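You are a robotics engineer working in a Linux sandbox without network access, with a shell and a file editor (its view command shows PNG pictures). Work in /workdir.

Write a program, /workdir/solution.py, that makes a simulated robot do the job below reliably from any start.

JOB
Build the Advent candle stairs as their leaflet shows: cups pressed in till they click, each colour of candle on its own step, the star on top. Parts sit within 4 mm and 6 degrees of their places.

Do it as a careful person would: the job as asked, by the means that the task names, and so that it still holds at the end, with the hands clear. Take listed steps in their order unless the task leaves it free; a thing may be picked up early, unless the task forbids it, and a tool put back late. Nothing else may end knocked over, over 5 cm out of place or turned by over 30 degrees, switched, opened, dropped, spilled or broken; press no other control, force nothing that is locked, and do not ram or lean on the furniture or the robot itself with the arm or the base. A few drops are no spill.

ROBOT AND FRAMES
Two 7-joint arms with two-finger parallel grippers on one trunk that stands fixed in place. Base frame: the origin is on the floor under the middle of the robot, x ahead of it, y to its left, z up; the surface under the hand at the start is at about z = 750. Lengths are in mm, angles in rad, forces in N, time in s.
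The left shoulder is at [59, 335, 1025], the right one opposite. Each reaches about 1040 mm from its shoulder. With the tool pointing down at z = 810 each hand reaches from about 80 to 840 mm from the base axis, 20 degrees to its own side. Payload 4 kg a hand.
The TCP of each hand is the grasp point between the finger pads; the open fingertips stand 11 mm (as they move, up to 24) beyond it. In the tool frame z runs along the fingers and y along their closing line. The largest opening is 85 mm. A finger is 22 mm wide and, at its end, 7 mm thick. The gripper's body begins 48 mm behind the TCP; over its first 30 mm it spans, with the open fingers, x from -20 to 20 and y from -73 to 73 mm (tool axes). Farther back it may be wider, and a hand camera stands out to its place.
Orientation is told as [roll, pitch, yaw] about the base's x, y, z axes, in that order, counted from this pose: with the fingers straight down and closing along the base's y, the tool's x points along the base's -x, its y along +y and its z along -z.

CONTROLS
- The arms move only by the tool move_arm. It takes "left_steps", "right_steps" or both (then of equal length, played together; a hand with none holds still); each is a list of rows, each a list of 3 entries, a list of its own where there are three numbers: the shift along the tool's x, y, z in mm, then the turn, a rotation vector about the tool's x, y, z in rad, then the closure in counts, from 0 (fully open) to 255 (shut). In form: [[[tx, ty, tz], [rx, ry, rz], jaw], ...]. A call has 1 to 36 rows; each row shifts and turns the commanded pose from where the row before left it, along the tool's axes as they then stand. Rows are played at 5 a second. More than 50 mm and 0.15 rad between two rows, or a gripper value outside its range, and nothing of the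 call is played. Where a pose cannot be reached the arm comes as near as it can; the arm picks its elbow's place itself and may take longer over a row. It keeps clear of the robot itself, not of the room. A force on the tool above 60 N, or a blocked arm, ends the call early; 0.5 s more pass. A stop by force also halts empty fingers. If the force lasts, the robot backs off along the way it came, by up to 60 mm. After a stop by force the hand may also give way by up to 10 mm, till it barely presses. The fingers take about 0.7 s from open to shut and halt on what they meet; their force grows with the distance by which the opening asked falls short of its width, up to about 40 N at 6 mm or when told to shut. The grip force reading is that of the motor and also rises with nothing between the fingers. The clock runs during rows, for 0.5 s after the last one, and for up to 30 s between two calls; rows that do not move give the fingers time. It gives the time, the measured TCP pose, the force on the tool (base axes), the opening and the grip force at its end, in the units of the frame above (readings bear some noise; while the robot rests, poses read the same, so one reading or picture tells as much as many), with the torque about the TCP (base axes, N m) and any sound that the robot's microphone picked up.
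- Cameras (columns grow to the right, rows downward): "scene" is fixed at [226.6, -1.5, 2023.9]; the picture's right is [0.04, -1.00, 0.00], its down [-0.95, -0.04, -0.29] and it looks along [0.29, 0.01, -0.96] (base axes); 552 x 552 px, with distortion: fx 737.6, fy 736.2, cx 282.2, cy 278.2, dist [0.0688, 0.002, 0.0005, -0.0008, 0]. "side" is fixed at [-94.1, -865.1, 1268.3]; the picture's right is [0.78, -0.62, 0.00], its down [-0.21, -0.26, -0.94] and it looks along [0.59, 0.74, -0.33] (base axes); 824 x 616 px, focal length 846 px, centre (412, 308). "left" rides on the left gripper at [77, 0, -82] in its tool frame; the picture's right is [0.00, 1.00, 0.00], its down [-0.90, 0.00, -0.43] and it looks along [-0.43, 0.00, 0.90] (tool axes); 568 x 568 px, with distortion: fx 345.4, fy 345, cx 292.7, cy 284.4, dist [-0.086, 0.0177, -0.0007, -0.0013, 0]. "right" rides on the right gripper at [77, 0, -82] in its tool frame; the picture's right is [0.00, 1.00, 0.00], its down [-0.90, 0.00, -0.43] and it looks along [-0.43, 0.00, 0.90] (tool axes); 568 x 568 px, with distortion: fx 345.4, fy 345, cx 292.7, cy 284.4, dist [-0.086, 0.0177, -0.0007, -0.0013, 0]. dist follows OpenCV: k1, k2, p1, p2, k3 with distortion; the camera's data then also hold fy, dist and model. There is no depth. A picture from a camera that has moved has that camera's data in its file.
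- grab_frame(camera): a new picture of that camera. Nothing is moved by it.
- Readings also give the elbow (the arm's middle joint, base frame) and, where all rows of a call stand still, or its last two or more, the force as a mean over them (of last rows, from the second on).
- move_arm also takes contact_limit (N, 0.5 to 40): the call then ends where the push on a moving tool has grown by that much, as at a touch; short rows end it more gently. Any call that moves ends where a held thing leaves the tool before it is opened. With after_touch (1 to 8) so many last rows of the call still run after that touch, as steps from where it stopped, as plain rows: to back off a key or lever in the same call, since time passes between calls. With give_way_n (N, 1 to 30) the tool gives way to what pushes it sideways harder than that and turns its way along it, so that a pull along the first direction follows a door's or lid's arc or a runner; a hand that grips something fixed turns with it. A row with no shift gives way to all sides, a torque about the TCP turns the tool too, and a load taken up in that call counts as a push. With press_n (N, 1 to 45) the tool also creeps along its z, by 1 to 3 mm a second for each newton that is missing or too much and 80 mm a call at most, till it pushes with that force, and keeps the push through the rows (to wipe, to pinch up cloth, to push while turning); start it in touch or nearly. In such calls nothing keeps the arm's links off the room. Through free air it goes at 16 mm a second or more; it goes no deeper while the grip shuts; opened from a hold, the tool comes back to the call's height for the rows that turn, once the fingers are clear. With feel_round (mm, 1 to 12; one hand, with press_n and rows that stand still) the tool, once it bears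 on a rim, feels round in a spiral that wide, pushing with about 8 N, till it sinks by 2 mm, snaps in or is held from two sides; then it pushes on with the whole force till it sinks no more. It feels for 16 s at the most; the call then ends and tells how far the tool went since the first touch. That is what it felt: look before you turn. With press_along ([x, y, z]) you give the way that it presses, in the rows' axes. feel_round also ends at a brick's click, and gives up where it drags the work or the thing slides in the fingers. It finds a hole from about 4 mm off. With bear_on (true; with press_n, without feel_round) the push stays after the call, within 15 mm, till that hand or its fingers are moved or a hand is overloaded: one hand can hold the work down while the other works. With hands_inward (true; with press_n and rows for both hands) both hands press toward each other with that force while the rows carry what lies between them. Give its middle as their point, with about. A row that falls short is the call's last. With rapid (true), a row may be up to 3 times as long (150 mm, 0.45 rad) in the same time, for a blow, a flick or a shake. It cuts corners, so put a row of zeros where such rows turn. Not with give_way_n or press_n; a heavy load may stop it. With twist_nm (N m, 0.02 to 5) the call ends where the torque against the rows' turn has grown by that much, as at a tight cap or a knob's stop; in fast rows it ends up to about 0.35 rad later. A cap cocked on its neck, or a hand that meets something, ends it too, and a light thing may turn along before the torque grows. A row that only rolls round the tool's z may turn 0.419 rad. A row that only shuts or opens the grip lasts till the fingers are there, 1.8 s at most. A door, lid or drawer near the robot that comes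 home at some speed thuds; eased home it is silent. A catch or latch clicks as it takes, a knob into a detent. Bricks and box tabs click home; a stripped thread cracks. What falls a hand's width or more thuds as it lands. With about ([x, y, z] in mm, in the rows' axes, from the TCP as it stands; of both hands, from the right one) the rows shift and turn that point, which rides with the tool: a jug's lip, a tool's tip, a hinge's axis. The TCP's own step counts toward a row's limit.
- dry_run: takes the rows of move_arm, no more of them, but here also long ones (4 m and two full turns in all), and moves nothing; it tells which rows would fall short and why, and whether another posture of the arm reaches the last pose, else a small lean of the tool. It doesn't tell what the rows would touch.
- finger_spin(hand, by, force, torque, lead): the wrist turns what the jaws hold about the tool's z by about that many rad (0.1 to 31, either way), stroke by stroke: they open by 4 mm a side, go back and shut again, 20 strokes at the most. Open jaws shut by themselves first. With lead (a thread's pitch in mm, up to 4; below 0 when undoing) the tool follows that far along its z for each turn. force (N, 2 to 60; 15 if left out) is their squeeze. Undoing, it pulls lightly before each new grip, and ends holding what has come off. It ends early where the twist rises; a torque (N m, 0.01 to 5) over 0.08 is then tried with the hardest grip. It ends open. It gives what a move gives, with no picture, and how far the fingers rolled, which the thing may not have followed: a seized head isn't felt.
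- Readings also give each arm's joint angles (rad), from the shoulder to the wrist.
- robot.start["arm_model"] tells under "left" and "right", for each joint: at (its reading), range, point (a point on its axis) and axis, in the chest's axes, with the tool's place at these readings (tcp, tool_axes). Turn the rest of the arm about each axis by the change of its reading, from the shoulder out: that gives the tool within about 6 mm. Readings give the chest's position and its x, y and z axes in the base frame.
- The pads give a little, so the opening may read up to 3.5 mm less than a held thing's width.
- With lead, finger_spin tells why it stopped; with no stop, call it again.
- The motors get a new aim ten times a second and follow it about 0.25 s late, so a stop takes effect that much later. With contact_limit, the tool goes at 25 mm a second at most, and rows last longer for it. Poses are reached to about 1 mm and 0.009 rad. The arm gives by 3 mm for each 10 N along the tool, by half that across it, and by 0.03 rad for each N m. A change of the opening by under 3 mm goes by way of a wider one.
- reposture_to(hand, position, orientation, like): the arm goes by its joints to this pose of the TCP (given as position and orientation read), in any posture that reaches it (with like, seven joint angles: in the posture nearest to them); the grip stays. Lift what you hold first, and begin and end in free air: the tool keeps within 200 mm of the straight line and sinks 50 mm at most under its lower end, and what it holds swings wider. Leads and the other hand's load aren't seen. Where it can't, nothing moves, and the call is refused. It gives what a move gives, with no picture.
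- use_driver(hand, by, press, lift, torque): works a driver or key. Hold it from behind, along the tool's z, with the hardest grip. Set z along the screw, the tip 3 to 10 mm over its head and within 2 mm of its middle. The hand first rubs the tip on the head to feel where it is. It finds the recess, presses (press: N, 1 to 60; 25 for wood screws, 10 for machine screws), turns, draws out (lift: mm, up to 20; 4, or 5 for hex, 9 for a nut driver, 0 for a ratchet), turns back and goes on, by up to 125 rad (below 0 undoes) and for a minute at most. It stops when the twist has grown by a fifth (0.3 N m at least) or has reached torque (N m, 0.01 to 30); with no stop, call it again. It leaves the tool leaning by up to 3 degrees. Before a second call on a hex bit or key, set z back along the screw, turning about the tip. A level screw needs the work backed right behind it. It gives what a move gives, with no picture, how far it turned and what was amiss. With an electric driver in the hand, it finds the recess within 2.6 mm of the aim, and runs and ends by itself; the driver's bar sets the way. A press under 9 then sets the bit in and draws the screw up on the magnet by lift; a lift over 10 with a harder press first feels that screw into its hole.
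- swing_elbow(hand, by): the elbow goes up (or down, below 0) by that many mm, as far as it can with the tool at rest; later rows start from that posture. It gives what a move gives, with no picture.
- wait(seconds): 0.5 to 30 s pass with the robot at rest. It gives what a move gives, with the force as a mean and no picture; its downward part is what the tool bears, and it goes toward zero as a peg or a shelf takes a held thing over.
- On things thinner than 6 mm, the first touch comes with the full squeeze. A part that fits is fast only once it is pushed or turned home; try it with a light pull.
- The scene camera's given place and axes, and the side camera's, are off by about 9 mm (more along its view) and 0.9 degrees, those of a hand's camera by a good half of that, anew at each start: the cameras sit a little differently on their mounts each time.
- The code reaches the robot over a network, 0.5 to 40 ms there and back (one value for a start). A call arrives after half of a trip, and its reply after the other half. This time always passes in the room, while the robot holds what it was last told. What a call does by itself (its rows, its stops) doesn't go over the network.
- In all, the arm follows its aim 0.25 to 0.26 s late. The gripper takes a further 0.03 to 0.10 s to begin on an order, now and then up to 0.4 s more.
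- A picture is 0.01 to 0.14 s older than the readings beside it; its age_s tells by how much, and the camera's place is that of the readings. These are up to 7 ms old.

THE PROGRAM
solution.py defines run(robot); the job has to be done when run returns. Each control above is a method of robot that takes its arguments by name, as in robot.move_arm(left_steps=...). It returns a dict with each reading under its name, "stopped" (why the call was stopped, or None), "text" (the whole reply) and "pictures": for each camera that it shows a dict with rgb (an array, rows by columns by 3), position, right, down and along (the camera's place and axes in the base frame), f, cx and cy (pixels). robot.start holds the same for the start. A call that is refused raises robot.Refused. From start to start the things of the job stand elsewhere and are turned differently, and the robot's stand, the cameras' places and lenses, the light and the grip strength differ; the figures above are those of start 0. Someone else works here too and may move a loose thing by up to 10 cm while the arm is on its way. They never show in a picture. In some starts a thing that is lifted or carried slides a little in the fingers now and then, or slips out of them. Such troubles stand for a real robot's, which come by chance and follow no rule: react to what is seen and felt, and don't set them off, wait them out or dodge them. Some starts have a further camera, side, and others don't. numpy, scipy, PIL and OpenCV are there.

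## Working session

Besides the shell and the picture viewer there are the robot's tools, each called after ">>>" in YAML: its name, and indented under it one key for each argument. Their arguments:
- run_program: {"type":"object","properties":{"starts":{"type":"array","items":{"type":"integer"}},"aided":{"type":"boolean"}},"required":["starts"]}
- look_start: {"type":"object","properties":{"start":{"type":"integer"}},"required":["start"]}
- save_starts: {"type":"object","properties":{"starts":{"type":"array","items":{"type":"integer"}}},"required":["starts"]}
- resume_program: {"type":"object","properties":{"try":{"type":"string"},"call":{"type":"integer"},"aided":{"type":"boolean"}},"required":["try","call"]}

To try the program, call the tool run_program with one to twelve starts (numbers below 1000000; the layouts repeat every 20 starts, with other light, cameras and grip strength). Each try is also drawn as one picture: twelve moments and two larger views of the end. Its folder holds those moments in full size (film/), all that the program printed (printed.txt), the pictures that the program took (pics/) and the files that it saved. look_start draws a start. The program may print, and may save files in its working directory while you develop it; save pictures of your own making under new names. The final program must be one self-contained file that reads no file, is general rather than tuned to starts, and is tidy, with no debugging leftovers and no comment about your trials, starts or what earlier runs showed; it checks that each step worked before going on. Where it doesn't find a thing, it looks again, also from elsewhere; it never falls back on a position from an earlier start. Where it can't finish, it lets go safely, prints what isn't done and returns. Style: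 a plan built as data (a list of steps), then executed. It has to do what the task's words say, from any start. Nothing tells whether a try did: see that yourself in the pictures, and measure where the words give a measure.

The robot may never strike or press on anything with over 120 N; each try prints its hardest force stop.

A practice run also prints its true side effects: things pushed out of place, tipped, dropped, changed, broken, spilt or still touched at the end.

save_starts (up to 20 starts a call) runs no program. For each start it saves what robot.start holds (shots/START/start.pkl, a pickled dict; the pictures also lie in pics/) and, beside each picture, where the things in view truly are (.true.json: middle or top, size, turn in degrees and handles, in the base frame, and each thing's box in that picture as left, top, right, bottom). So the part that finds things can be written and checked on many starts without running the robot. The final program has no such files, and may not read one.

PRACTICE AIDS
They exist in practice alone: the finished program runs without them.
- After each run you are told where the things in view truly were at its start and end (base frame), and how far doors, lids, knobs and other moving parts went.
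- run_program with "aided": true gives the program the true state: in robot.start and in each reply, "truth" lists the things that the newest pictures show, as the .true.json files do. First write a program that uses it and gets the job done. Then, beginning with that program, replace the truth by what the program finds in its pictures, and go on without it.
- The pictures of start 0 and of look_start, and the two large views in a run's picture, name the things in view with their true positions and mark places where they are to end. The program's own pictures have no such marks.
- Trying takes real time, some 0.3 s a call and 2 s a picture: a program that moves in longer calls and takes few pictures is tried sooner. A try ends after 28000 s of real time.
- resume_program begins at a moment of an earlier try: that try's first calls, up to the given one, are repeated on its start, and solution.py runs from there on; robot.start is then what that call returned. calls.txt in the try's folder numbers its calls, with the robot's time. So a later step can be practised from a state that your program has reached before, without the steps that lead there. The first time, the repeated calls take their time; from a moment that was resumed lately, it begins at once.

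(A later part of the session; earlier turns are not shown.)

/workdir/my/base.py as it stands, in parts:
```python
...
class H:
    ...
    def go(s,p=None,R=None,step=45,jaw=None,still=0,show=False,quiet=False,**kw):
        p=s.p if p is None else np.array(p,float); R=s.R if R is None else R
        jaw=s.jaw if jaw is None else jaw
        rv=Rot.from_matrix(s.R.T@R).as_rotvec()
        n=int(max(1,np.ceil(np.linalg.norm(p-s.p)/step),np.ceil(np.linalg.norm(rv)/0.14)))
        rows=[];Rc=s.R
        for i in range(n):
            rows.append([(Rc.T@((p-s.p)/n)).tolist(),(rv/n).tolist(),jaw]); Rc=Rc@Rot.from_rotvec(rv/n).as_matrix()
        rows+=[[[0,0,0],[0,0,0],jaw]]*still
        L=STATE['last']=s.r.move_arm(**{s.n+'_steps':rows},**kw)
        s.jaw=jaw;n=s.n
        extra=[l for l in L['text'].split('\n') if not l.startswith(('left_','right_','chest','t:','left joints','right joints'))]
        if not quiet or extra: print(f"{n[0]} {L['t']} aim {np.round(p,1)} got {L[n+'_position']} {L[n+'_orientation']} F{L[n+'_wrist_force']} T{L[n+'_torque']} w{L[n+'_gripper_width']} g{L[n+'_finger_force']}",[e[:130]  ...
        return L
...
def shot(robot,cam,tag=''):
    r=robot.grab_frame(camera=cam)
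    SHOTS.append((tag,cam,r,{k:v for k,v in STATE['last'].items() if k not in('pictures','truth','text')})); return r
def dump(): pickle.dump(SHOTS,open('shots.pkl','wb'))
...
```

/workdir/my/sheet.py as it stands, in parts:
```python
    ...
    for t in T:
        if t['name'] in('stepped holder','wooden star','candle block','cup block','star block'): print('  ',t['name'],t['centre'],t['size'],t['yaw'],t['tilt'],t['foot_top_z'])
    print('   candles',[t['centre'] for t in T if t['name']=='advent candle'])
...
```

```bash
cd /workdir; for D in $(ls -d runs/* | tail -6); do echo $D; grep -v -E "^    end" $D/printed.txt | grep -E "CHANGE|MOVED|LOST|SLID|ends|skip|^[lr] |Error" | sed -e 's/aim \[[^]]*\] //' -e 's/ T\[[^]]*\]//' | cut -c1-260; done
```

```text
runs/004_start1
runs/004_start2
  CHANGE pre advent candle [418.0, 59.0, 760.0] -75.0 90 t 139.7
  CHANGE pre advent candle [418.0, 59.0, 760.0] -75.0 90 t 158.9
  CHANGE pre advent candle [418.0, 59.0, 760.0] -75.0 90 t 176.2
  CHANGE end advent candle [418.0, 59.0, 760.0] -75.0 90 t 189.5
runs/004_start3
  CHANGE pre wooden star [490.0, -192.0, 756.0] 104.0 90 t 114.4
  CHANGE pre wooden star [490.0, -192.0, 756.0] 104.0 90 t 130.8
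  CHANGE pre wooden star [490.0, -192.0, 756.0] 104.0 90 t 149.0
  CHANGE pre wooden star [490.0, -192.0, 756.0] 104.0 90 t 170.4
  CHANGE pre wooden star [490.0, -192.0, 756.0] 104.0 90 t 188.8
MOVED ('wooden star', 0) [ 404. -135.  838.] {'name': 'wooden star', 'centre': [490.0, -192.0, 756.0], 'size': [57.0, 12.0, 88.0], 'yaw': 104.0, 'tilt': 90, 'foot_top_z': [750.0, 762.0]}
  CHANGE end wooden star [490.0, -192.0, 756.0] 104.0 90 t 190.2
runs/004_start4
LOST in lift ('candle cup', 3) [ 339.7 -220.9  881.8] from [ 341. -221.  790.] w 5.4 ([5.0, 10.0, 115.0], 38, [344.0, -210.0, 767.0])
   ends ([6.0, 12.0, 116.0], 47, [345.0, -208.0, 766.0])
   ends ([6.0, 12.0, 116.0], 47, [345.0, -208.0, 766.0])
  CHANGE pre candle cup [345.0, -208.0, 766.0] 172.0 47 t 81.8
  CHANGE pre candle cup [345.0, -208.0, 766.0] 172.0 47 t 104.0
  CHANGE pre candle cup [345.0, -208.0, 766.0] 172.0 47 t 120.9
  CHANGE pre candle cup [345.0, -208.0, 766.0] 172.0 47 t 142.7
  CHANGE pre candle cup [345.0, -208.0, 766.0] 172.0 47 t 162.7
  CHANGE pre candle cup [345.0, -208.0, 766.0] 172.0 47 t 180.1
  CHANGE end candle cup [345.0, -208.0, 766.0] 172.0 47 t 195.1
runs/004_start5
l 47.5 got [391.1, 29.0, 966.6] [-0.005, 0.001, 0.925] F[1.7, 0.5, -0.3] w39.6 g0.0 ['left hand out of reach, approached as far as the arm can: row 5 (row 5: joint 1 at its end (1 is at the shoulder); short by 16.0 m']
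l 48.2 got [392.1, 28.2, 964.6] [-0.003, 0.001, 0.925] F[-0.1, -0.3, 0.4] w39.6 g0.0 ['left hand out of reach, approached as far as the arm can: row 1 (row 1: joint 1 at its end (1 is at the shoulder); short by 33.0 m']
l 48.9 got [391.7, 27.2, 961.7] [-0.009, 0.009, 0.923] F[0.1, -0.2, -0.1] w39.6 g0.0 ['left hand out of reach, approached as far as the arm can: row 1 (row 1: joint 1 at its end (1 is at the shoulder); short by 37.0 m']
l 49.7 got [392.4, 26.8, 957.2] [-0.009, 0.009, 0.923] F[-0.6, 0.4, 0.2] w39.6 g0.1 ['left hand out of reach, approached as far as the arm can: row 1 (row 1: joint 1 at its end (1 is at the shoulder); short by 32.0 m']
l 51.9 got [392.4, 25.4, 956.1] [-0.018, 0.009, 0.925] F[-0.1, -0.8, -0.2] w0.1 g31.6 ['left hand out of reach, approached as far as the arm can: row 1 (row 1: joint 1 at its end (1 is at the shoulder); short by 30.0 m']
LOST in lift ('candle cup', 0) [392.4  25.4 956.1] from [361. -21. 790.] w 0.1 ([54.0, 1.0, 189.0], 0, [361.0, -21.0, 768.0])
   ends ([54.0, 1.0, 189.0], 0, [361.0, -21.0, 768.0])
   ends ([54.0, 1.0, 189.0], 0, [361.0, -21.0, 768.0])
l 57.9 got [395.8, 22.6, 984.4] [-0.021, 0.011, 0.923] F[1.1, -0.2, 0.9] w40.3 g0.2 ['left hand out of reach, approached as far as the arm can: row 1 (row 1: joint 1 at its end (1 is at the shoulder); short by 33.0 m']
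l 58.6 got [396.6, 22.1, 983.7] [-0.023, 0.012, 0.924] F[0.0, 0.3, 0.6] w40.3 g0.1 ['left hand out of reach, approached as far as the arm can: row 1 (row 1: joint 1 at its end (1 is at the shoulder); short by 43.0 m']
l 59.3 got [398.2, 22.1, 981.7] [-0.021, 0.012, 0.932] F[0.4, -0.2, -0.6] w40.3 g0.0 ['left hand out of reach, approached as far as the arm can: row 1 (row 1: joint 1 at its end (1 is at the shoulder); short by 37.0 m']
l 60.0 got [399.7, 20.8, 979.9] [-0.03, 0.014, 0.932] F[0.6, 0.4, 0.1] w40.3 g0.0 ['left hand out of reach, approached as far as the arm can: row 1 (row 1: joint 1 at its end (1 is at the shoulder); short by 40.0 m']
l 62.3 got [401.1, 19.7, 979.1] [-0.03, 0.014, 0.932] F[0.3, 0.6, 0.3] w0.0 g29.4 ['left hand out of reach, approached as far as the arm can: row 1 (row 1: joint 1 at its end (1 is at the shoulder); short by 34.0 m']
LOST in lift ('candle cup', 2) [401.1  19.7 979.1] from [451. -62. 790.] w 0.0 ([54.0, 14.0, 212.0], 0, [361.0, -21.0, 768.0])
   ends ([54.0, 14.0, 212.0], 0, [361.0, -21.0, 768.0])
   ends ([54.0, 14.0, 212.0], 0, [361.0, -21.0, 768.0])
l 68.3 got [400.7, 19.4, 985.3] [-0.029, 0.021, 0.931] F[0.6, 0.0, 0.4] w40.2 g0.0 ['left hand out of reach, approached as far as the arm can: row 1 (row 1: joint 1 at its end (1 is at the shoulder); short by 45.0 m']
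l 69.0 got [400.7, 19.2, 985.2] [-0.029, 0.021, 0.931] F[0.0, 0.2, -0.1] w40.2 g0.0 ['left hand out of reach, approached as far as the arm can: row 1 (row 1: joint 1 at its end (1 is at the shoulder); short by 37.0 m']
l 69.7 got [399.9, 18.5, 984.0] [-0.038, 0.021, 0.93] F[-0.8, 0.1, 0.1] w40.2 g0.1 ['left hand out of reach, approached as far as the arm can: row 1 (row 1: joint 1 at its end (1 is at the shoulder); short by 40.0 m']
l 70.4 got [400.7, 17.6, 983.2] [-0.038, 0.021, 0.93] F[-0.1, 0.9, -0.4] w40.2 g0.0 ['left hand out of reach, approached as far as the arm can: row 1 (row 1: joint 1 at its end (1 is at the shoulder); short by 43.0 m']
l 72.7 got [399.9, 16.9, 983.2] [-0.038, 0.021, 0.93] F[0.8, 0.2, 0.2] w0.1 g31.8 ['left hand out of reach, approached as far as the arm can: row 1 (row 1: joint 1 at its end (1 is at the shoulder); short by 40.0 m']
LOST in lift ('candle cup', 1) [399.9  16.9 983.2] from [ 293. -121.  790.] w 0.1 ([49.0, 17.0, 216.0], 0, [361.0, -21.0, 768.0])
   ends ([49.0, 17.0, 216.0], 0, [361.0, -21.0, 768.0])
   ends ([49.0, 17.0, 216.0], 0, [361.0, -21.0, 768.0])
runs/004_start6
('wooden star', 0) right grip (11.8, 32.9) ([1.0, -0.0, 30.0], 0) -> ([0.0, -0.0, 38.0], 1) SLID
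```

```bash
cd /workdir; cat > my/t.py <<'E'
import pickle,numpy as np,json,itertools
S=pickle.load(open('runs/004_start5/shots.pkl','rb'))
for tag,cam,r,L in S[:15]:
    if cam=='left': print(tag,L[cam+'_position'],L[cam+'_orientation'][2],L[cam+'_joint angles'],L[cam+'_elbow'])
S=pickle.load(open('runs/004_start2/shots.pkl','rb'))
for tag,cam,r,L in S[:22]:
    if cam=='right': print(tag,L[cam+'_position'],L[cam+'_orientation'][2],L[cam+'_joint angles'],L[cam+'_elbow'])
SH=[np.array([59,335,1025.]),np.array([59,-335,1025.])]
for s in range(20):
    T=json.load(open(f'shots/{s}/pics/000_scene.true.json'))['things']
    g=lambda n:[t for t in T if t['name']==n]
    h=g('stepped holder')[0]; a=np.radians(h['yaw']); u=np.array([np.cos(a),np.sin(a)])
    st=lambda i:np.array(h['centre'][:2])+48*(i-2)*u
    def need(p,zp,q,zq): return int(min(max(np.linalg.norm(np.r_[p,zp+309.5]-sh),np.linalg.norm(np.r_[q,zq+309.5]-sh)) for sh in SH))
    c=g('advent candle')
    cups=g('candle cup')
    best=min(max(need(cups[k]['centre'][:2],830,st(i),830+12*i) for i,k in enumerate(p)) for p in itertools.permutations(range(4)))
    print(s,'cups',best,'candles',[need(c[i]['centre'][:2],880,st(i),885+12*i) for i in range(4)],'star',need(g('wooden star')[0]['centre'][:2],880,st(4),905))
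E
python3 my/t.py
```

```text
survey [399.3, 230.0, 1120.5] 0.002 [2.353, -0.618, 1.297, 1.548, 0.602, 1.745, 2.145] [234.1, 495.6, 1372.2]
survey [520.5, 150.9, 1099.9] 0.002 [2.866, -0.782, 1.649, 1.141, 0.808, 1.82, 2.208] [344.7, 396.8, 1327.3]
cal [461.2, 169.3, 980.5] -0.007 [2.674, -0.813, 1.625, 1.669, 0.819, 1.466, 2.009] [333.7, 456.1, 1320.3]
cal [422.7, 181.4, 929.5] 1.003 [2.651, -0.637, 1.866, 1.892, 0.674, 1.136, 1.096] [282.5, 438.3, 1367.5]
cal [412.3, 181.1, 950.2] 2.0 [2.744, -0.431, 2.115, 1.881, 0.424, 1.066, 0.34] [224.7, 380.1, 1409.1]
pre candle cup [379.5, 187.0, 841.1] 0.801 [2.796, -0.628, 2.133, 2.143, 0.775, 0.791, 1.175] [292.2, 397.6, 1364.8]
held candle cup [493.7, 204.2, 826.8] 1.339 [2.859, -0.761, 2.328, 1.815, 0.702, 0.885, 0.939] [338.6, 395.2, 1330.9]
pre candle cup [392.1, 28.2, 964.6] 0.925 [3.065, -0.855, 1.655, 1.651, 0.86, 1.45, 0.717] [376.7, 342.9, 1307.2]
lost [392.4, 25.4, 956.1] 0.925 [3.061, -0.866, 1.658, 1.672, 0.878, 1.419, 0.705] [376.2, 342.0, 1302.0]
survey [399.8, -228.7, 1119.8] 0.0 [-0.73, 0.414, -1.508, 1.494, 0.415, 1.614, 2.391] [175.1, -447.3, 1413.0]
survey [519.3, -151.9, 1099.7] 0.0 [-0.169, 0.677, -1.199, 1.093, 0.63, 1.731, 2.318] [315.0, -382.0, 1355.2]
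cal [523.8, -245.9, 979.7] -0.003 [-0.476, 0.752, -1.223, 1.477, 0.702, 1.408, 2.365] [310.1, -466.8, 1335.6]
cal [479.8, -252.0, 927.9] -0.998 [-0.449, 0.602, -0.977, 1.733, 0.555, 1.107, 1.438] [266.1, -439.7, 1371.2]
cal [470.9, -252.3, 951.1] -1.997 [-0.319, 0.456, -0.724, 1.724, 0.339, 1.089, 0.63] [230.6, -393.5, 1405.1]
pre candle cup [244.0, -3.6, 838.7] -0.797 [-1.665, -0.541, -2.478, 2.026, -0.489, 0.735, 1.834] [62.0, -111.8, 1383.2]
held candle cup [532.7, -85.8, 828.9] -1.568 [-2.274, -0.871, -2.354, 1.478, -0.66, 1.07, 1.637] [259.6, -72.0, 1290.3]
pre candle cup [465.9, -2.0, 836.1] -0.806 [-2.142, -0.798, -2.503, 1.515, -0.532, 1.007, 2.119] [211.0, -65.8, 1314.8]
held candle cup [532.0, -137.2, 841.3] -1.58 [-2.321, -0.826, -2.309, 1.559, -0.668, 1.058, 1.747] [263.1, -92.8, 1307.6]
pre candle cup [452.2, -95.0, 838.6] -0.798 [-2.208, -0.689, -2.456, 1.752, -0.536, 0.895, 2.328] [209.1, -101.3, 1346.0]
held candle cup [528.4, -182.9, 854.7] -1.574 [-2.374, -0.78, -2.274, 1.614, -0.663, 1.059, 1.859] [264.0, -112.6, 1319.3]
pre candle cup [415.6, -164.2, 837.1] -0.798 [-2.265, -0.588, -2.433, 1.97, -0.538, 0.782, 2.489] [198.6, -138.6, 1375.0]
held candle cup [531.6, -231.6, 865.9] -1.572 [-2.456, -0.754, -2.251, 1.632, -0.654, 1.079, 1.963] [275.6, -134.6, 1328.4]
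pre advent candle [322.7, 128.6, 885.1] -1.681 [-1.63, -0.836, -2.19, 1.428, -0.693, 1.23, 0.972] [64.2, -13.8, 1302.4]
held advent candle [530.8, -84.8, 879.8] -1.565 [-2.224, -0.833, -2.238, 1.422, -0.665, 1.21, 1.637] [240.2, -67.2, 1302.7]
pre advent candle [381.4, 120.2, 886.5] -1.675 [-1.772, -0.878, -2.203, 1.323, -0.707, 1.285, 1.051] [109.9, -4.4, 1290.8]
0 cups 655 candles [640, 669, 698, 731] star 618
1 cups 662 candles [689, 697, 644, 626] star 694
2 cups 545 candles [582, 543, 559, 611] star 511
3 cups 614 candles [472, 648, 527, 559] star 575
4 cups 587 candles [594, 640, 603, 618] star 522
5 cups 569 candles [484, 673, 508, 526] star 559
6 cups 544 candles [521, 588, 577, 610] star 507
7 cups 568 candles [545, 570, 576, 662] star 530
8 cups 669 candles [579, 702, 646, 684] star 671
9 cups 575 candles [519, 571, 582, 617] star 498
10 cups 699 candles [601, 631, 558, 597] star 584
11 cups 595 candles [691, 594, 627, 596] star 645
12 cups 601 candles [673, 601, 616, 592] star 674
13 cups 655 candles [585, 630, 616, 637] star 529
14 cups 614 candles [671, 628, 600, 568] star 670
15 cups 538 candles [552, 546, 583, 660] star 518
16 cups 600 candles [712, 588, 646, 616] star 640
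17 cups 566 candles [633, 581, 564, 534] star 639
18 cups 605 candles [551, 641, 620, 658] star 596
19 cups 629 candles [591, 673, 628, 651] star 584
```

```bash
cd /workdir; mkdir -p src; cat > src/a_geom.py <<'E'
"""Builds the Advent candle stairs: four cups, four coloured candles, then the star.

Everything is located with the hand cameras, by fitting known shapes to the edges in the
pictures. Lengths are in mm, angles in rad, and a pose is a 4 x 4 matrix in the base frame.
"""
import itertools
from collections import namedtuple

import cv2
import numpy as np
from scipy.spatial import ConvexHull
from scipy.spatial.transform import Rotation

# The leaflet's steps in their order: (part, colour, step of the holder counted from the lowest).
PLAN = [
    ("cup", None, 0),
    ("cup", None, 1),
    ("cup", None, 2),
    ("cup", None, 3),
    ("candle", "red", 0),
    ("candle", "yellow", 1),
    ("candle", "green", 2),
    ("candle", "blue", 3),
    ("star", None, 4),
]

TABLE = 750.0
UP = np.array([0.0, 0.0, 1.0])


# ---------------------------------------------------------------- poses

def turn(vector):
    return cv2.Rodrigues(np.asarray(vector, float))[0]


def turn_vector(matrix):
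    return Rotation.from_matrix(matrix).as_rotvec()


def pose(place=(0, 0, 0), axes=None):
    result = np.eye(4)
    result[:3, 3] = place
    if axes is not None:
        result[:3, :3] = axes
    return result


def upright(x, y, yaw=0.0, z=TABLE):
    return pose((x, y, z), turn([0, 0, yaw]))


def inverse(frame):
    return pose(-frame[:3, :3].T @ frame[:3, 3], frame[:3, :3].T)


def apply(frame, points):
    return np.asarray(points, float) @ frame[:3, :3].T + frame[:3, 3]


def shifted(frame, shift):
    return pose(frame[:3, 3] + shift, frame[:3, :3])


def nudged(frame, change, pivot=(0, 0, 0)):
    """The frame shifted by change[:3] and turned by change[3:] about pivot, in its parent's axes."""
    spin, centre = turn(change[3:]), apply(frame, pivot)
    return pose(centre + change[:3] + spin @ (frame[:3, 3] - centre), spin @ frame[:3, :3])


def unit(vectors):
    vectors = np.asarray(vectors, float)
    return vectors / (np.linalg.norm(vectors, axis=-1, keepdims=True) + 1e-12)


def angle(a, b):
    return float(np.arccos(np.clip(unit(a) @ unit(b), -1, 1)))


def swing(a, b):
    """The smallest turn that takes direction a to direction b, as a rotation vector."""
    return unit(np.cross(a, b)) * angle(a, b)


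def yaw_of(frame):
    return float(np.arctan2(frame[1, 0], frame[0, 0]))


def wrapped(value):
    return (value + np.pi) % (2 * np.pi) - np.pi


# ---------------------------------------------------------------- shapes

def box(xs, ys, zs):
    return np.array(list(itertools.product(xs, ys, zs)), float)


def ring(radius, z, count=16, x=0.0):
    around = np.arange(count) * 2 * np.pi / count
    return np.c_[x + radius * np.cos(around), radius * np.sin(around), np.full(count, float(z))]


def lathe(*profile):
    return np.vstack([ring(radius, z) for radius, z in profile])


def rectangle(x, length, width, z):
    return np.array([[x + a * length / 2, b * width / 2, z] for a, b in ((-1, -1), (1, -1), (1, 1), (-1, 1))])


def line(a, b, spacing):
    """Points along an edge, each followed by the edge's direction; the corners are left out."""
    length = np.linalg.norm(b - a)
    count = max(1, round(length / spacing))
    margin = min(0.25, 1.5 / length)
    share = margin + (1 - 2 * margin) * (np.arange(count)[:, None] + 0.5) / count
    return np.c_[a + share * (b - a), np.tile(unit(b - a), (count, 1))]


def outline(corners, spacing):
    return np.vstack([line(a, b, spacing) for a, b in zip(corners, np.roll(corners, -1, 0))])


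def prism(bottom, top, spacing):
    sides = [line(a, b, spacing) for a, b in zip(bottom, top)]
    return np.vstack([outline(bottom, spacing), outline(top, spacing)] + sides)


def circle(radius, z, count, x=0.0):
    points = ring(radius, z, count, x)
    return np.c_[points, unit(np.cross(UP, points - [x, 0, z]))]


class Shape:
    """A union of convex solids, with its sharp edges and the (radius, z) profiles of its round faces."""

    def __init__(self, solids, edges=(), profiles=()):
        self.solids = solids
        self.planes = [np.unique(ConvexHull(solid).equations.round(5), axis=0) for solid in solids]
        self.edges = np.vstack(edges) if len(edges) else np.zeros((0, 6))
        corners = np.vstack(solids)
        self.middle = (corners.min(0) + corners.max(0)) / 2
        self.radius = np.linalg.norm(corners - self.middle, axis=1).max()
        flanks = [np.zeros((0, 3))]
        for profile in profiles:
            for (r0, z0), (r1, z1) in zip(profile, profile[1:]):
                points = line(np.array([r0, z0, 0.0]), np.array([r1, z1, 0.0]), 2.0)
                flanks.append(np.c_[points[:, :2], np.full(len(points), (r1 - r0) / (z1 - z0))])
        self.flanks = np.vstack(flanks)

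    def contour(self, eye):
        """Edge points and directions, with the limbs of the round faces as seen from eye."""
        radius, z, slope = self.flanks.T
        cosine = (radius + slope * (eye[2] - z)) / (np.hypot(eye[0], eye[1]) + 1e-9)
        radius, z, slope, cosine = (values[np.abs(cosine) < 0.98] for values in (radius, z, slope, cosine))
        parts = [self.edges]
        for side in (-1, 1):
            around = np.arctan2(eye[1], eye[0]) + side * np.arccos(cosine)
            points = np.c_[radius * np.cos(around), radius * np.sin(around), z]
            normals = np.c_[np.cos(around), np.sin(around), -slope]
            parts.append(np.c_[points, unit(np.cross(normals, eye - points))])
        return np.vstack(parts)

    def hides(self, points, eye, grown):
        """Which of the points the shape, grown by that much, covers when seen from eye."""
        hidden = np.zeros(len(points), bool)
        for planes in self.planes:
            near = points @ planes[:, :3].T + planes[:, 3] - grown
            far = planes[:, :3] @ eye + planes[:, 3] - grown
            with np.errstate(divide="ignore", invalid="ignore"):
                crossing = near / (near - far)
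            enter = np.where(near > 0, np.where(far > 0, np.inf, crossing), 0).max(1)
            leave = np.where((near <= 0) & (far > 0), crossing, 1).min(1)
            hidden |= enter < leave
        return hidden

    def distance(self, points):
        """A lower bound of each point's distance from the shape, below zero inside it."""
        return np.min([(points @ planes[:, :3].T + planes[:, 3]).max(1) for planes in self.planes], 0)


def block_shape(length, width, height, marks):
    bottom, top = rectangle(0, length, width, 0), rectangle(0, length, width, height)
    return Shape([np.vstack([bottom, top])], [prism(bottom, top, 5)] + marks)


STEPS = [(48.0 * (index - 2), 24.0 + 12 * index) for index in range(5)]


def holder_shape():
    solids, edges = [], [outline(rectangle(0, 240, 64, 0), 6)]
    for index, (x, z) in enumerate(STEPS):
        solids.append(box((x - 24, 120), (-32, 32), (0, z)))
        edges.append(outline(rectangle(x, 48, 64, z), 3))
        edges.append(circle(6.4, z, 12, x) if index < 4 else outline(rectangle(x, 22.4, 14.4, z), 4))
    return Shape(solids, edges)


def star_shape():
    around = np.arange(10) * np.pi / 5
    reach = np.where(np.arange(10) % 2, 14.0, 30.0)
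    tips = np.c_[reach * np.sin(around), 58 + reach * np.cos(around)]
    stem = np.array([[10, 39.7], [10, 0], [-10, 0], [-10, 39.7]])
    rim = np.vstack([tips[:5], stem, tips[6:]])

    def face(flat, y):
        return np.c_[flat[:, 0], np.full(len(flat), y), flat[:, 1]]

    pieces = [tips[[k, (k + 1) % 10, (k + 5) % 10, k - 1]] for k in range(0, 10, 2)]
    pieces += [tips[1::2], np.array([[10, 50], [10, 0], [-10, 0], [-10, 50]])]
    return Shape([np.vstack([face(piece, -6), face(piece, 6)]) for piece in pieces],
                 [prism(face(rim, -6), face(rim, 6), 2.5)])


def leaflet_shape():
    face = np.array([[-210, 0, 0], [210, 0, 0], [210, 134, 265], [-210, 134, 265]], float)
    return Shape([np.vstack([face, box((-210, 210), (193,), (0,))])], [outline(face, 8)])


WAX = [(10, 0), (10, 78), (9.3, 82), (7.6, 86), (5.2, 90), (2.2, 94)]
SHAPES = {
    "holder": holder_shape(),
    "cup block": block_shape(216, 56, 22, [circle(6.8, 22, 12, x) for x in (-78, -26, 26, 78)]),
    "candle block": block_shape(170, 60, 30, []),
    "star block": block_shape(140, 72, 30, []),
    "leaflet": leaflet_shape(),
    "cup": Shape([lathe((5, 0), (5, 13)), lathe((13, 12), (19, 14.5), (19, 16)), lathe((13, 14), (13, 36))],
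                 [circle(5, 0, 12), circle(19, 16, 48), circle(19, 14.5, 24), circle(13, 16, 24),
                  circle(13, 36, 48), circle(10.5, 36, 24)],
                 [[(5, 0), (5, 12)], [(13, 16), (13, 36)]]),
    "candle": Shape([lathe(*WAX)], [circle(10, 0, 40)], [WAX]),
    "star": star_shape(),
}


def fingertip(opening):
    """How far the fingertips stand beyond the TCP."""
    return 24.0 - 13.0 * ((opening / 2 - 5) / 37.7) ** 2


def gripper_solids(opening):
    """The fingers, their links and the palm, in the tool frame."""
    half, tip = opening / 2, fingertip(opening)
    solids = [box((-20, 20), (-36, 36), (-80, -62)), lathe((39, -78), (39, -140))]
    for side in (-1, 1):
        def part(*sections):
            return np.vstack([box((-x, x), (side * y0, side * y1), (z,)) for x, y0, y1, z in sections])
        solids.append(part((11, half, half + 7.5, tip), (11, half, half + 7.5, tip - 38)))
        solids.append(part((8, half + 6, half + 9, tip - 10), (9, half + 2, half + 17, tip - 38)))
        solids.append(part((9, half + 2, half + 17, tip - 36), (14, half + 1, half + 31, tip - 52)))
        solids.append(part((20, half + 1, half + 31, tip - 50), (20, 5, 66, -80), (20, 5, 66, -95)))
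    return solids


class Thing:
    def __init__(self, kind, frame, colour=None, shape=None):
        self.kind, self.pose, self.colour = kind, frame, colour
        self.shape = shape or SHAPES[kind]

    @property
    def middle(self):
        return apply(self.pose, self.shape.middle)

    def at(self, frame):
        return Thing(self.kind, frame, self.colour, self.shape)
E
cat > src/b_view.py <<'E'


# ---------------------------------------------------------------- pictures and edge fitting

class View:
    """A picture of a hand camera; the hand's mount is the correction of the camera's given pose."""

    def __init__(self, picture, hand):
        self.hand, self.tool = hand, hand.pose
        self.given = pose(picture["position"], unit([picture["right"], picture["down"], picture["along"]]).T)
        self.gripper = Thing("gripper", self.tool, shape=Shape(gripper_solids(hand.opening)))
        self.focal = np.array([picture["f"], picture.get("fy", picture["f"])])
        self.centre = np.array([picture["cx"], picture["cy"]])
        self.distortion = np.asarray(picture.get("dist", np.zeros(5)), float)
        self.rgb = cv2.GaussianBlur(np.asarray(picture["rgb"], np.float32), (0, 0), 0.7)
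        self.size = np.array(self.rgb.shape[1::-1])
        self.tones = np.sqrt(self.rgb + 12)

    @property
    def camera(self):
        return self.given @ self.hand.mount

    def project(self, points):
        """Pixels of points that are given in the camera's frame."""
        k1, k2, p1, p2, k3 = self.distortion
        depth = np.maximum(points[..., 2], 5.0)
        x, y = np.clip(points[..., 0] / depth, -2.5, 2.5), np.clip(points[..., 1] / depth, -2.5, 2.5)
        square = x * x + y * y
        radial = 1 + square * (k1 + square * (k2 + square * k3))
        bent = np.stack([x * radial + 2 * p1 * x * y + p2 * (square + 2 * x * x),
                         y * radial + p1 * (square + 2 * y * y) + 2 * p2 * x * y], -1)
        return bent * self.focal + self.centre

    def pixels(self, points):
        return self.project(apply(inverse(self.camera), points))

    def inside(self, pixels, margin=4):
        return ((pixels >= margin) & (pixels < self.size - margin)).all(-1)

    def covered(self, things, grown=0):
        """A mask of the things, grown by that many pixels."""
        mask = np.zeros(self.rgb.shape[:2], np.uint8)
        for thing in things:
            for solid in thing.shape.solids:
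                pixels = self.pixels(apply(thing.pose, np.vstack([solid, (solid + np.roll(solid, 1, 0)) / 2])))
                cv2.fillConvexPoly(mask, cv2.convexHull(pixels.round().astype(np.int32)), 1)
        if grown:
            mask = cv2.dilate(mask, np.ones((2 * grown + 1, 2 * grown + 1), np.uint8))
        return mask > 0

    def contour(self, thing, others=(), camera=None):
        """The thing's visible edge points in its own frame, with their pixels and normals."""
        camera = self.camera if camera is None else camera
        local = inverse(camera) @ thing.pose
        eye = inverse(local)[:3, 3]
        edges = thing.shape.contour(eye)
        edges = edges[self.inside(self.project(apply(local, edges[:, :3])))]
        edges = edges[~thing.shape.hides(edges[:, :3], eye, -0.2)]
        for other in [self.gripper, *others]:
            relative = inverse(other.pose) @ thing.pose
            grown = 0.4 if other is self.gripper else -0.2
            edges = edges[~other.shape.hides(apply(relative, edges[:, :3]), apply(relative, eye), grown)]
        pixels = self.project(apply(local, edges[:, :3]))
        along = unit(self.project(apply(local, edges[:, :3] + 0.2 * edges[:, 3:])) - pixels)
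        return edges[:, :3], pixels, along[:, ::-1] * [-1, 1]

    def profiles(self, pixels, normals, reach):
        """The colour contrast along each normal, every half pixel from -reach to reach."""
        offsets = np.arange(-2 * reach - 2, 2 * reach + 3) / 2
        spots = pixels[:, None] + offsets[:, None] * normals[:, None]
        along = normals[:, None, ::-1] * [1, -1]
        tones = sum(sample(self.tones, spots + side * along) for side in (-1.2, 0, 1.2)) / 3
        change = tones[:, 4:] - tones[:, :-4]
        grey = change.mean(2, keepdims=True)
        return np.linalg.norm(grey + 2 * (change - grey), axis=2)

    def match(self, pixels, normals, reach):
        """The offset of the most likely edge along each normal, and a weight for it."""
        contrast = self.profiles(pixels, normals, reach)
        offsets = np.arange(-2 * reach + 1, 2 * reach) / 2
        before, at, after = contrast[:, :-2], contrast[:, 1:-1], contrast[:, 2:]
        merit = np.where((at >= before) & (at > after), firm(at) * np.exp(-(offsets / reach) ** 2), 0)
        rows, best = np.arange(len(pixels)), merit.argmax(1)
        before, at, after = before[rows, best], at[rows, best], after[rows, best]
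        fine = 0.25 * (after - before) / np.maximum(2 * at - before - after, 1e-6)
        found = merit[rows, best] > 0
        return np.where(found, offsets[best] + fine, reach), firm(at) * found


def firm(contrast):
    """How surely a contrast is an edge and not grain, from 0 to 1."""
    return contrast ** 2 / (contrast ** 2 + 0.8 ** 2)


def sample(image, pixels, outside=None):
    border = cv2.BORDER_REPLICATE if outside is None else cv2.BORDER_CONSTANT
    return cv2.remap(image, np.ascontiguousarray(pixels, np.float32), None, cv2.INTER_LINEAR,
                     borderMode=border, borderValue=outside or 0)


def fit_edges(arrange, spread, reaches):
    """Finds the values for which arrange(values), a list of (view, camera, thing, others), fits best.

    spread is how far each value is expected to be from zero, reaches the search widths in pixels.
    """
    spread = np.asarray(spread, float)
    values = np.zeros(len(spread))
    for reach in reaches:
        arrangement = arrange(values)
        varied = [arrange(values + 1e-3 * step) for step in np.diag(spread)]
        slopes, offsets, weights = [np.zeros((0, len(spread)))], [[]], [[]]
        for index, (view, camera, thing, others) in enumerate(arrangement):
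            points, pixels, normals = view.contour(thing, others, camera)
            if len(points) == 0:
                continue
            moved = [view.project(apply(inverse(other[index][1]) @ other[index][2].pose, points)) for other in varied]
            slopes.append(1e3 * ((np.array(moved) - pixels) * normals).sum(2).T)
            offset, weight = view.match(pixels, normals, reach)
            offsets.append(offset)
            weights.append(weight)
        slopes, offsets, weights = np.vstack(slopes), np.concatenate(offsets), np.concatenate(weights)
        step = np.zeros(len(spread))
        for width in np.geomspace(0.6 * reach, max(0.5, 0.18 * reach), 6):
            trust = weights / (1 + ((offsets - slopes @ step) / width) ** 2) ** 2
            normal = slopes.T @ (slopes * trust[:, None]) + np.eye(len(spread))
            step = np.linalg.solve(normal, slopes.T @ (trust * offsets) - values / spread)
        values = values + step * spread
    return values


def refined(thing, views, others, spread, reaches=(6, 4, 3, 2), axes=np.eye(3)):
    """The thing moved to fit the views; spread holds three shifts and three turns in the given axes."""
    spread = np.asarray(spread, float)
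    freedom = np.kron(np.eye(2), axes)[:, spread > 0]
    cameras = [view.camera for view in views]

    def moved(values):
        return thing.at(nudged(thing.pose, freedom @ values, thing.shape.middle))

    def arrange(values):
        trial = moved(values)
        return [(view, camera, trial, others) for view, camera in zip(views, cameras)]

    return moved(fit_edges(arrange, spread[spread > 0], reaches))


def support(thing, views, others=()):
    """The share of the thing's visible edges that the views confirm."""
    confirmed, total = 0.0, 10
    for view in views:
        points, pixels, normals = view.contour(thing, others)
        if len(points):
            offsets, weights = view.match(pixels, normals, 3)
            confirmed += (weights * np.exp(-(offsets / 1.2) ** 2)).sum()
            total += len(points)
    return confirmed / total
E
cat > my/off.py <<'E'
import sys,pickle,json,glob,time,os
import numpy as np
np.set_printoptions(precision=2,suppress=True,linewidth=170)
for f in sorted(glob.glob('/workdir/src/*.py')): exec(compile(open(f).read(),f,'exec'))
DOWN_=np.diag([-1.,1.,-1.])
class FH:
    def __init__(s,n): s.name=n; s.mount=np.eye(4)
def load(run,hands=None):
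    hands=hands or {n:FH(n) for n in('left','right')}
    out=[]
    for tag,cam,r,L in pickle.load(open(f'/workdir/runs/{run}/shots.pkl','rb')):
        if cam not in hands: continue
        h=hands[cam]; h.pose=pose(L[cam+'_position'],Rotation.from_euler('xyz',L[cam+'_orientation']).as_matrix()@DOWN_); h.opening=L[cam+'_gripper_width']
        v=View(r['pictures'][cam],h); v.tag=tag; v.truth=r.get('truth'); v.raw=r['pictures'][cam]['rgb']; out.append(v)
    return hands,out
KIND={'stepped holder':('holder',0),'cup block':('cup block',0),'candle block':('candle block',90),'star block':('star block',90),'candle cup':('cup',0),'advent candle':('candle',0),'wooden star':('star',0)}
def true_things(T):
    out=[]
    for t in T:
        if t['name'] in KIND and t['tilt']<5:
            k,o=KIND[t['name']]; out.append(Thing(k,upright(*t['centre'][:2],np.radians(t['yaw']+o),t['centre'][2]-t['size'][2]/2)))
    return out
def start_truth(s):
    T=[]
    for c in('scene','left','right','side'):
        for t in json.load(open(f'/workdir/shots/{s%20}/pics/000_{c}.true.json'))['things']:
            if not any(u['name']==t['name'] and u['centre']==t['centre'] for u in T): T.append(t)
    return T
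def draw(v,things,scale=1,crop=None,grip=False,gamma=.7):
    im=cv2.resize((255*(np.clip(v.rgb,0,255)/255.)**gamma).astype(np.uint8),None,fx=scale,fy=scale,interpolation=cv2.INTER_CUBIC)
    for t in things:
        _,px,_=v.contour(t,[o for o in things if o is not t])
        for p in px: cv2.circle(im,tuple(np.round(((p+.5)*scale-.5)*8).astype(int)),6,(255,0,255),-1,cv2.LINE_AA,3)
    if grip:
        for s in v.gripper.shape.solids:
            cv2.polylines(im,[cv2.convexHull(((v.pixels(apply(v.tool,s))+.5)*scale).astype(np.int32))],True,(0,255,255),1)
    if crop is not None:
        x0,y0,x1,y1=[int(c*scale) for c in crop]; P=int(400*scale); im=cv2.copyMakeBorder(im,P,P,P,P,0)[y0+P:y1+P,x0+P:x1+P].copy()
    return im
def around(v,t,half): 
    c=v.pixels(t.middle).round(); return (c[0]-half,c[1]-half,c[0]+half,c[1]+half)
def sheet(ims,cols,out='/workdir/my/t.png'):
    h=max(i.shape[0] for i in ims);w=max(i.shape[1] for i in ims)
    ims=[cv2.copyMakeBorder(i,0,h-i.shape[0],0,w-i.shape[1],0) for i in ims]
    while len(ims)%cols: ims.append(np.zeros_like(ims[0]))
    cv2.imwrite(out,np.vstack([np.hstack(ims[i:i+cols]) for i in range(0,len(ims),cols)])[...,::-1])
def label(im,s): cv2.putText(im,s,(3,13),0,.45,(255,255,0),1); return im
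def bundle(hands,views,things,others=(),reaches=(14,10,6,4,3,2,2),dz=False):
    names=list(hands)
    def unpack(x):
        mounts={n:hands[n].mount@pose(x[6*i:6*i+3],turn(x[6*i+3:6*i+6])) for i,n in enumerate(names)}
        o=6*len(names)
        return mounts,[t.at(nudged(t.pose,[x[o+3*i],x[o+3*i+1],0,0,0,x[o+3*i+2]])) for i,t in enumerate(things)]
    def arrange(x):
        m,ts=unpack(x)
        return [(v,v.given@m[v.hand.name],t,[u for u in ts if u is not t]+list(others)) for v in views for t in ts]
    x=fit_edges(arrange,[4,4,4,.01,.01,.01]*len(names)+[3,3,.03]*len(things),reaches)
    m,ts=unpack(x)
    for n in names: hands[n].mount=m[n]
    return ts
E
cat > my/t.py <<'E'
exec(open('my/off.py').read())
for s in (1,2,3,4,5,6):
    hands,V=load(f'004_start{s}')
    T=true_things(start_truth(s)); big=[t for t in T if t.kind in('holder','cup block','candle block','star block')]; small=[t for t in T if t not in big]
    W=[v for v in V if v.tag in('survey','cal')]
    t0=time.time(); ts=bundle(hands,W,big,small)
    print(s,round(time.time()-t0,1),[ (h.mount[:3,3],turn_vector(h.mount[:3,:3])*1000) for h in hands.values()])
    print('   ',[np.r_[t.pose[:2,3]-b.pose[:2,3],np.degrees(yaw_of(t.pose)-yaw_of(b.pose)),support(t,W,small)] for t,b in zip(ts,big)])
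    h=[t for t in ts if t.kind=='holder'][0]
    print('    per view',np.array([refined(h,[v],small,[3,3,3,0,0,.03],(3,2,2)).pose[:3,3]-h.pose[:3,3] for v in W if v.tag=='cal']).T.tolist().__repr__()[:0],np.array([refined(h,[v],small,[3,3,3,0,0,.03],(3,2,2)).pose[:3,3]-h.pose[:3,3] for v in W if v.tag=='cal']).std(0))
    if s==6:
        hv=[v for v in V if v.tag=='held candle cup'][0]
        sheet([draw(W[5],ts+small,1.3,grip=True),draw(hv,[h],1.3,grip=True)],2)
E
python3 my/t.py
```

```text
1 2.2 [(array([-7.39,  3.64,  8.78]), array([-2.37,  1.91,  0.45])), (array([-2.5 ,  4.82, -7.61]), array([-4.6 , -5.75,  6.8 ]))]
    [array([ 0.3 ,  0.6 , -0.05,  0.77]), array([ 0.4 ,  1.59, -0.31,  0.64]), array([ 0.38,  0.94, -0.18,  0.77]), array([0.27, 0.81, 0.02, 0.77])]
    per view  [0.15 0.15 0.17]
2 2.1 [(array([-1.37, -0.25, -6.35]), array([-4.96, -0.34, -5.29])), (array([-4.86, -1.57,  5.1 ]), array([ 4.8 , 11.78, -1.19]))]
    [array([ 0.29, -0.29, -0.16,  0.78]), array([-0.74,  0.05,  0.22,  0.71]), array([-0.42, -0.18,  0.06,  0.76]), array([-0.59, -0.18, -0.36,  0.7 ])]
    per view  [0.18 0.15 0.08]
3 2.3 [(array([-5.61,  1.4 ,  0.07]), array([ 9.68,  1.02, -8.33])), (array([ 1.07,  0.05, -5.91]), array([-6.88,  2.63,  9.84]))]
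    [array([-0.08, -0.43,  0.35,  0.79]), array([-0.09, -0.57,  0.32,  0.73]), array([-0.13, -0.08,  0.04,  0.74]), array([-0.05,  0.06,  0.03,  0.85])]
    per view  [0.13 0.13 0.2 ]
4 2.2 [(array([-0.02,  0.88,  8.38]), array([-4.53,  4.45, -8.24])), (array([2.16, 5.15, 7.75]), array([-1.06, -1.48, -1.2 ]))]
    [array([ 0.07, -0.26,  0.06,  0.79]), array([ 0.32, -0.25,  0.3 ,  0.72]), array([-0.89, -0.36, -0.21,  0.76]), array([-0.41, -0.1 ,  0.21,  0.82])]
    per view  [0.07 0.05 0.09]
5 1.6 [(array([-0.26,  3.63, -4.83]), array([-7.29, -5.54, -4.44])), (array([-1.33,  0.97,  7.27]), array([3.9 , 3.24, 4.03]))]
    [array([0.45, 0.34, 0.29, 0.78]), array([-0.56, -0.3 , -0.35,  0.69]), array([ 0.15,  0.31, -0.14,  0.71])]
    per view  [0.09 0.14 0.26]
6 2.1 [(array([1.71, 3.95, 1.07]), array([ 5.51, -1.32, -3.89])), (array([-0.32,  2.62, -4.05]), array([-0.37,  2.41, -8.12]))]
    [array([ 0.38,  0.11, -0.1 ,  0.77]), array([ 0.85, -0.  ,  0.09,  0.7 ]), array([0.6 , 0.22, 0.12, 0.72]), array([0.44, 0.41, 0.09, 0.77])]
    per view  [0.15 0.19 0.14]
```

View /workdir/my/t.png

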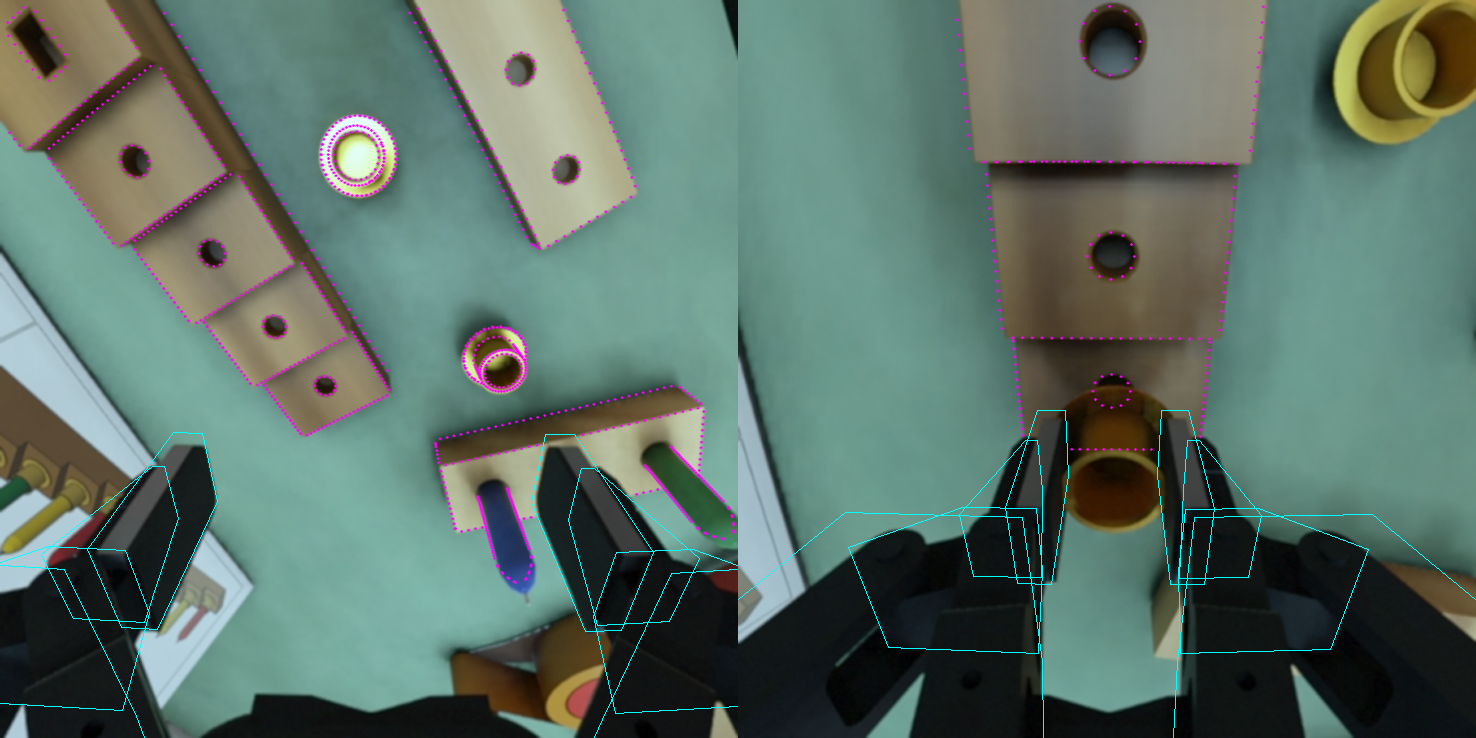

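```bash
cd /workdir; cat > my/t.py <<'E'
exec(open('my/off.py').read())
cal={}
for s in (1,2,3,4,5,6):
    hands,V=load(f'004_start{s}')
    T=true_things(start_truth(s)); big=[t for t in T if t.kind in('holder','cup block','candle block','star block')]; small=[t for t in T if t not in big]
    ts=bundle(hands,[v for v in V if v.tag in('survey','cal')],big,small)
    cal[s]=({n:h.mount for n,h in hands.items()},[(t.kind,t.pose) for t in ts])
    # fingertip edge on plane x=11
    res=[]
    for v in V:
        if v.tag in('cal','pre candle cup','held advent candle','held candle cup'):
            w=v.gripper.shape.solids[2][:,1].max()*-2
            zs=np.arange(0,30,.1)
            for side in(-1,1):
                P=np.c_[np.full(len(zs),11),np.full(len(zs),side*(w/2+3.5)),zs]
                c=sample(v.tones,v.pixels(apply(v.tool,P))[None])[0]
                g=np.linalg.norm(c[5:]-c[:-5],axis=1); res.append((round(w/5)*5,zs[g.argmax()]+.25,v.hand.name))
    print(s,{(w,n[0]):round(float(np.median([z for a,z,m in res if a==w and m==n])),1) for w in sorted(set(r[0] for r in res)) for n in hands if any(a==w and m==n for a,z,m in res)})
pickle.dump(cal,open('my/cal.pkl','wb'))
hands,V=load('003_start0'); 
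T=true_things(start_truth(0)); big=[t for t in T if t.kind in('holder','cup block','candle block','star block')]; small=[t for t in T if t not in big]
ts=bundle(hands,[v for v in V if v.tag in('candle_look','candle_pre','star_look','star_pre','cup_done','candle_done','star_done','cup_pre')],big,small,reaches=(20,14,10,6,4,3,2,2))
print([h.mount[:3,3] for h in hands.values()])
def rect(v,F,xs,zs,k=5):
    X,Z=np.meshgrid(np.arange(*xs,1/k),np.arange(zs[1],zs[0],-1/k))
    im=sample((255*(v.rgb/255)**.7),v.pixels(apply(F,np.stack([X,0*X,Z],-1)))).astype(np.uint8)
    for x in range(xs[0],xs[1],10):
        for z in range(zs[0],zs[1],10): cv2.circle(im,(int((x-xs[0])*k),int((zs[1]-z)*k)),1,(255,0,255),-1)
    return im
sb=[t for t in ts if t.kind=='star block'][0]; print(sb.pose)
sv=[v for v in V if v.tag=='star_look']
st=[t for t in small if t.kind=='star'][0]; st=refined(st,sv,[sb],[2,2,0,0,0,.05]); print(inverse(sb.pose)@st.pose, support(st,sv,[sb]))
ca=[t for t in small if t.kind=='candle'][3]; v=[v for v in V if v.tag=='candle_done'][0]
ims=[rect(sv[1],st.pose@pose((0,-6,0)),(-40,40),(0,100)),draw(sv[1],[st,sb],3,around(sv[1],st,80))]
v=[v for v in V if v.tag=='cup_up'][0]
v=[v for v in V if v.tag=='candle_up'][0]; c=Thing('candle',upright(578.3,241.5,0,904)); ims.append(draw(v,[c],2,around(v,c,120)))
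ca=refined([t for t in small if t.kind=='candle'][1],sv,[sb],[2,2,0,0,0,0]); print(inverse(sb.pose)@ca.pose[:,3])
ims.append(draw(sv[0],[ca,sb],5,around(sv[0],ca,50)))
v=[v for v in V if v.tag=='candle_pre'][0]; cb=[t for t in ts if t.kind=='candle block'][0]
cs=[Thing('candle',cb.pose@pose((x,0,8))) for x in(-55,0,55)]
ims.append(draw(v,cs+[cb],2.5,(150,190,350,350)))
sheet(ims,3)
E
python3 my/t.py
```

```text
1 {(20, 'l'): 19.3, (20, 'r'): 21.0, (25, 'l'): 19.2, (25, 'r'): 21.1, (40, 'l'): 17.6, (40, 'r'): 19.1, (85, 'l'): 7.5, (85, 'r'): 7.7}
2 {(20, 'r'): 19.5, (25, 'r'): 19.6, (40, 'r'): 18.4, (85, 'l'): 7.1, (85, 'r'): 6.8}
3 {(20, 'l'): 20.2, (20, 'r'): 25.1, (25, 'l'): 19.5, (25, 'r'): 20.8, (40, 'l'): 19.1, (40, 'r'): 18.5, (85, 'l'): 6.8, (85, 'r'): 7.0}
4 {(20, 'l'): 21.0, (20, 'r'): 29.7, (25, 'l'): 20.2, (25, 'r'): 19.5, (40, 'l'): 19.2, (40, 'r'): 18.4, (85, 'l'): 7.2, (85, 'r'): 7.2}
5 {(20, 'l'): 19.2, (20, 'r'): 20.6, (25, 'l'): 19.0, (40, 'l'): 17.8, (85, 'l'): 6.4, (85, 'r'): 7.8}
6 {(20, 'l'): 18.4, (20, 'r'): 29.0, (25, 'l'): 18.7, (25, 'r'): 20.3, (40, 'l'): 16.8, (40, 'r'): 18.6, (85, 'l'): 6.7, (85, 'r'): 7.3}
[array([ -3.97,   6.4 , -11.29]), array([-0.01,  1.57, -0.54])]
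[[   0.99   -0.12    0.    633.93]
 [   0.12    0.99    0.   -256.34]
 [   0.      0.      1.    750.  ]
 [   0.      0.      0.      1.  ]]
[[ -0.     1.     0.   -39.94]
 [ -1.    -0.     0.    -0.04]
 [  0.     0.     1.    14.  ]
 [  0.     0.     0.     1.  ]] 0.6587753475618388
[41.24 -0.54  8.    1.  ]
```

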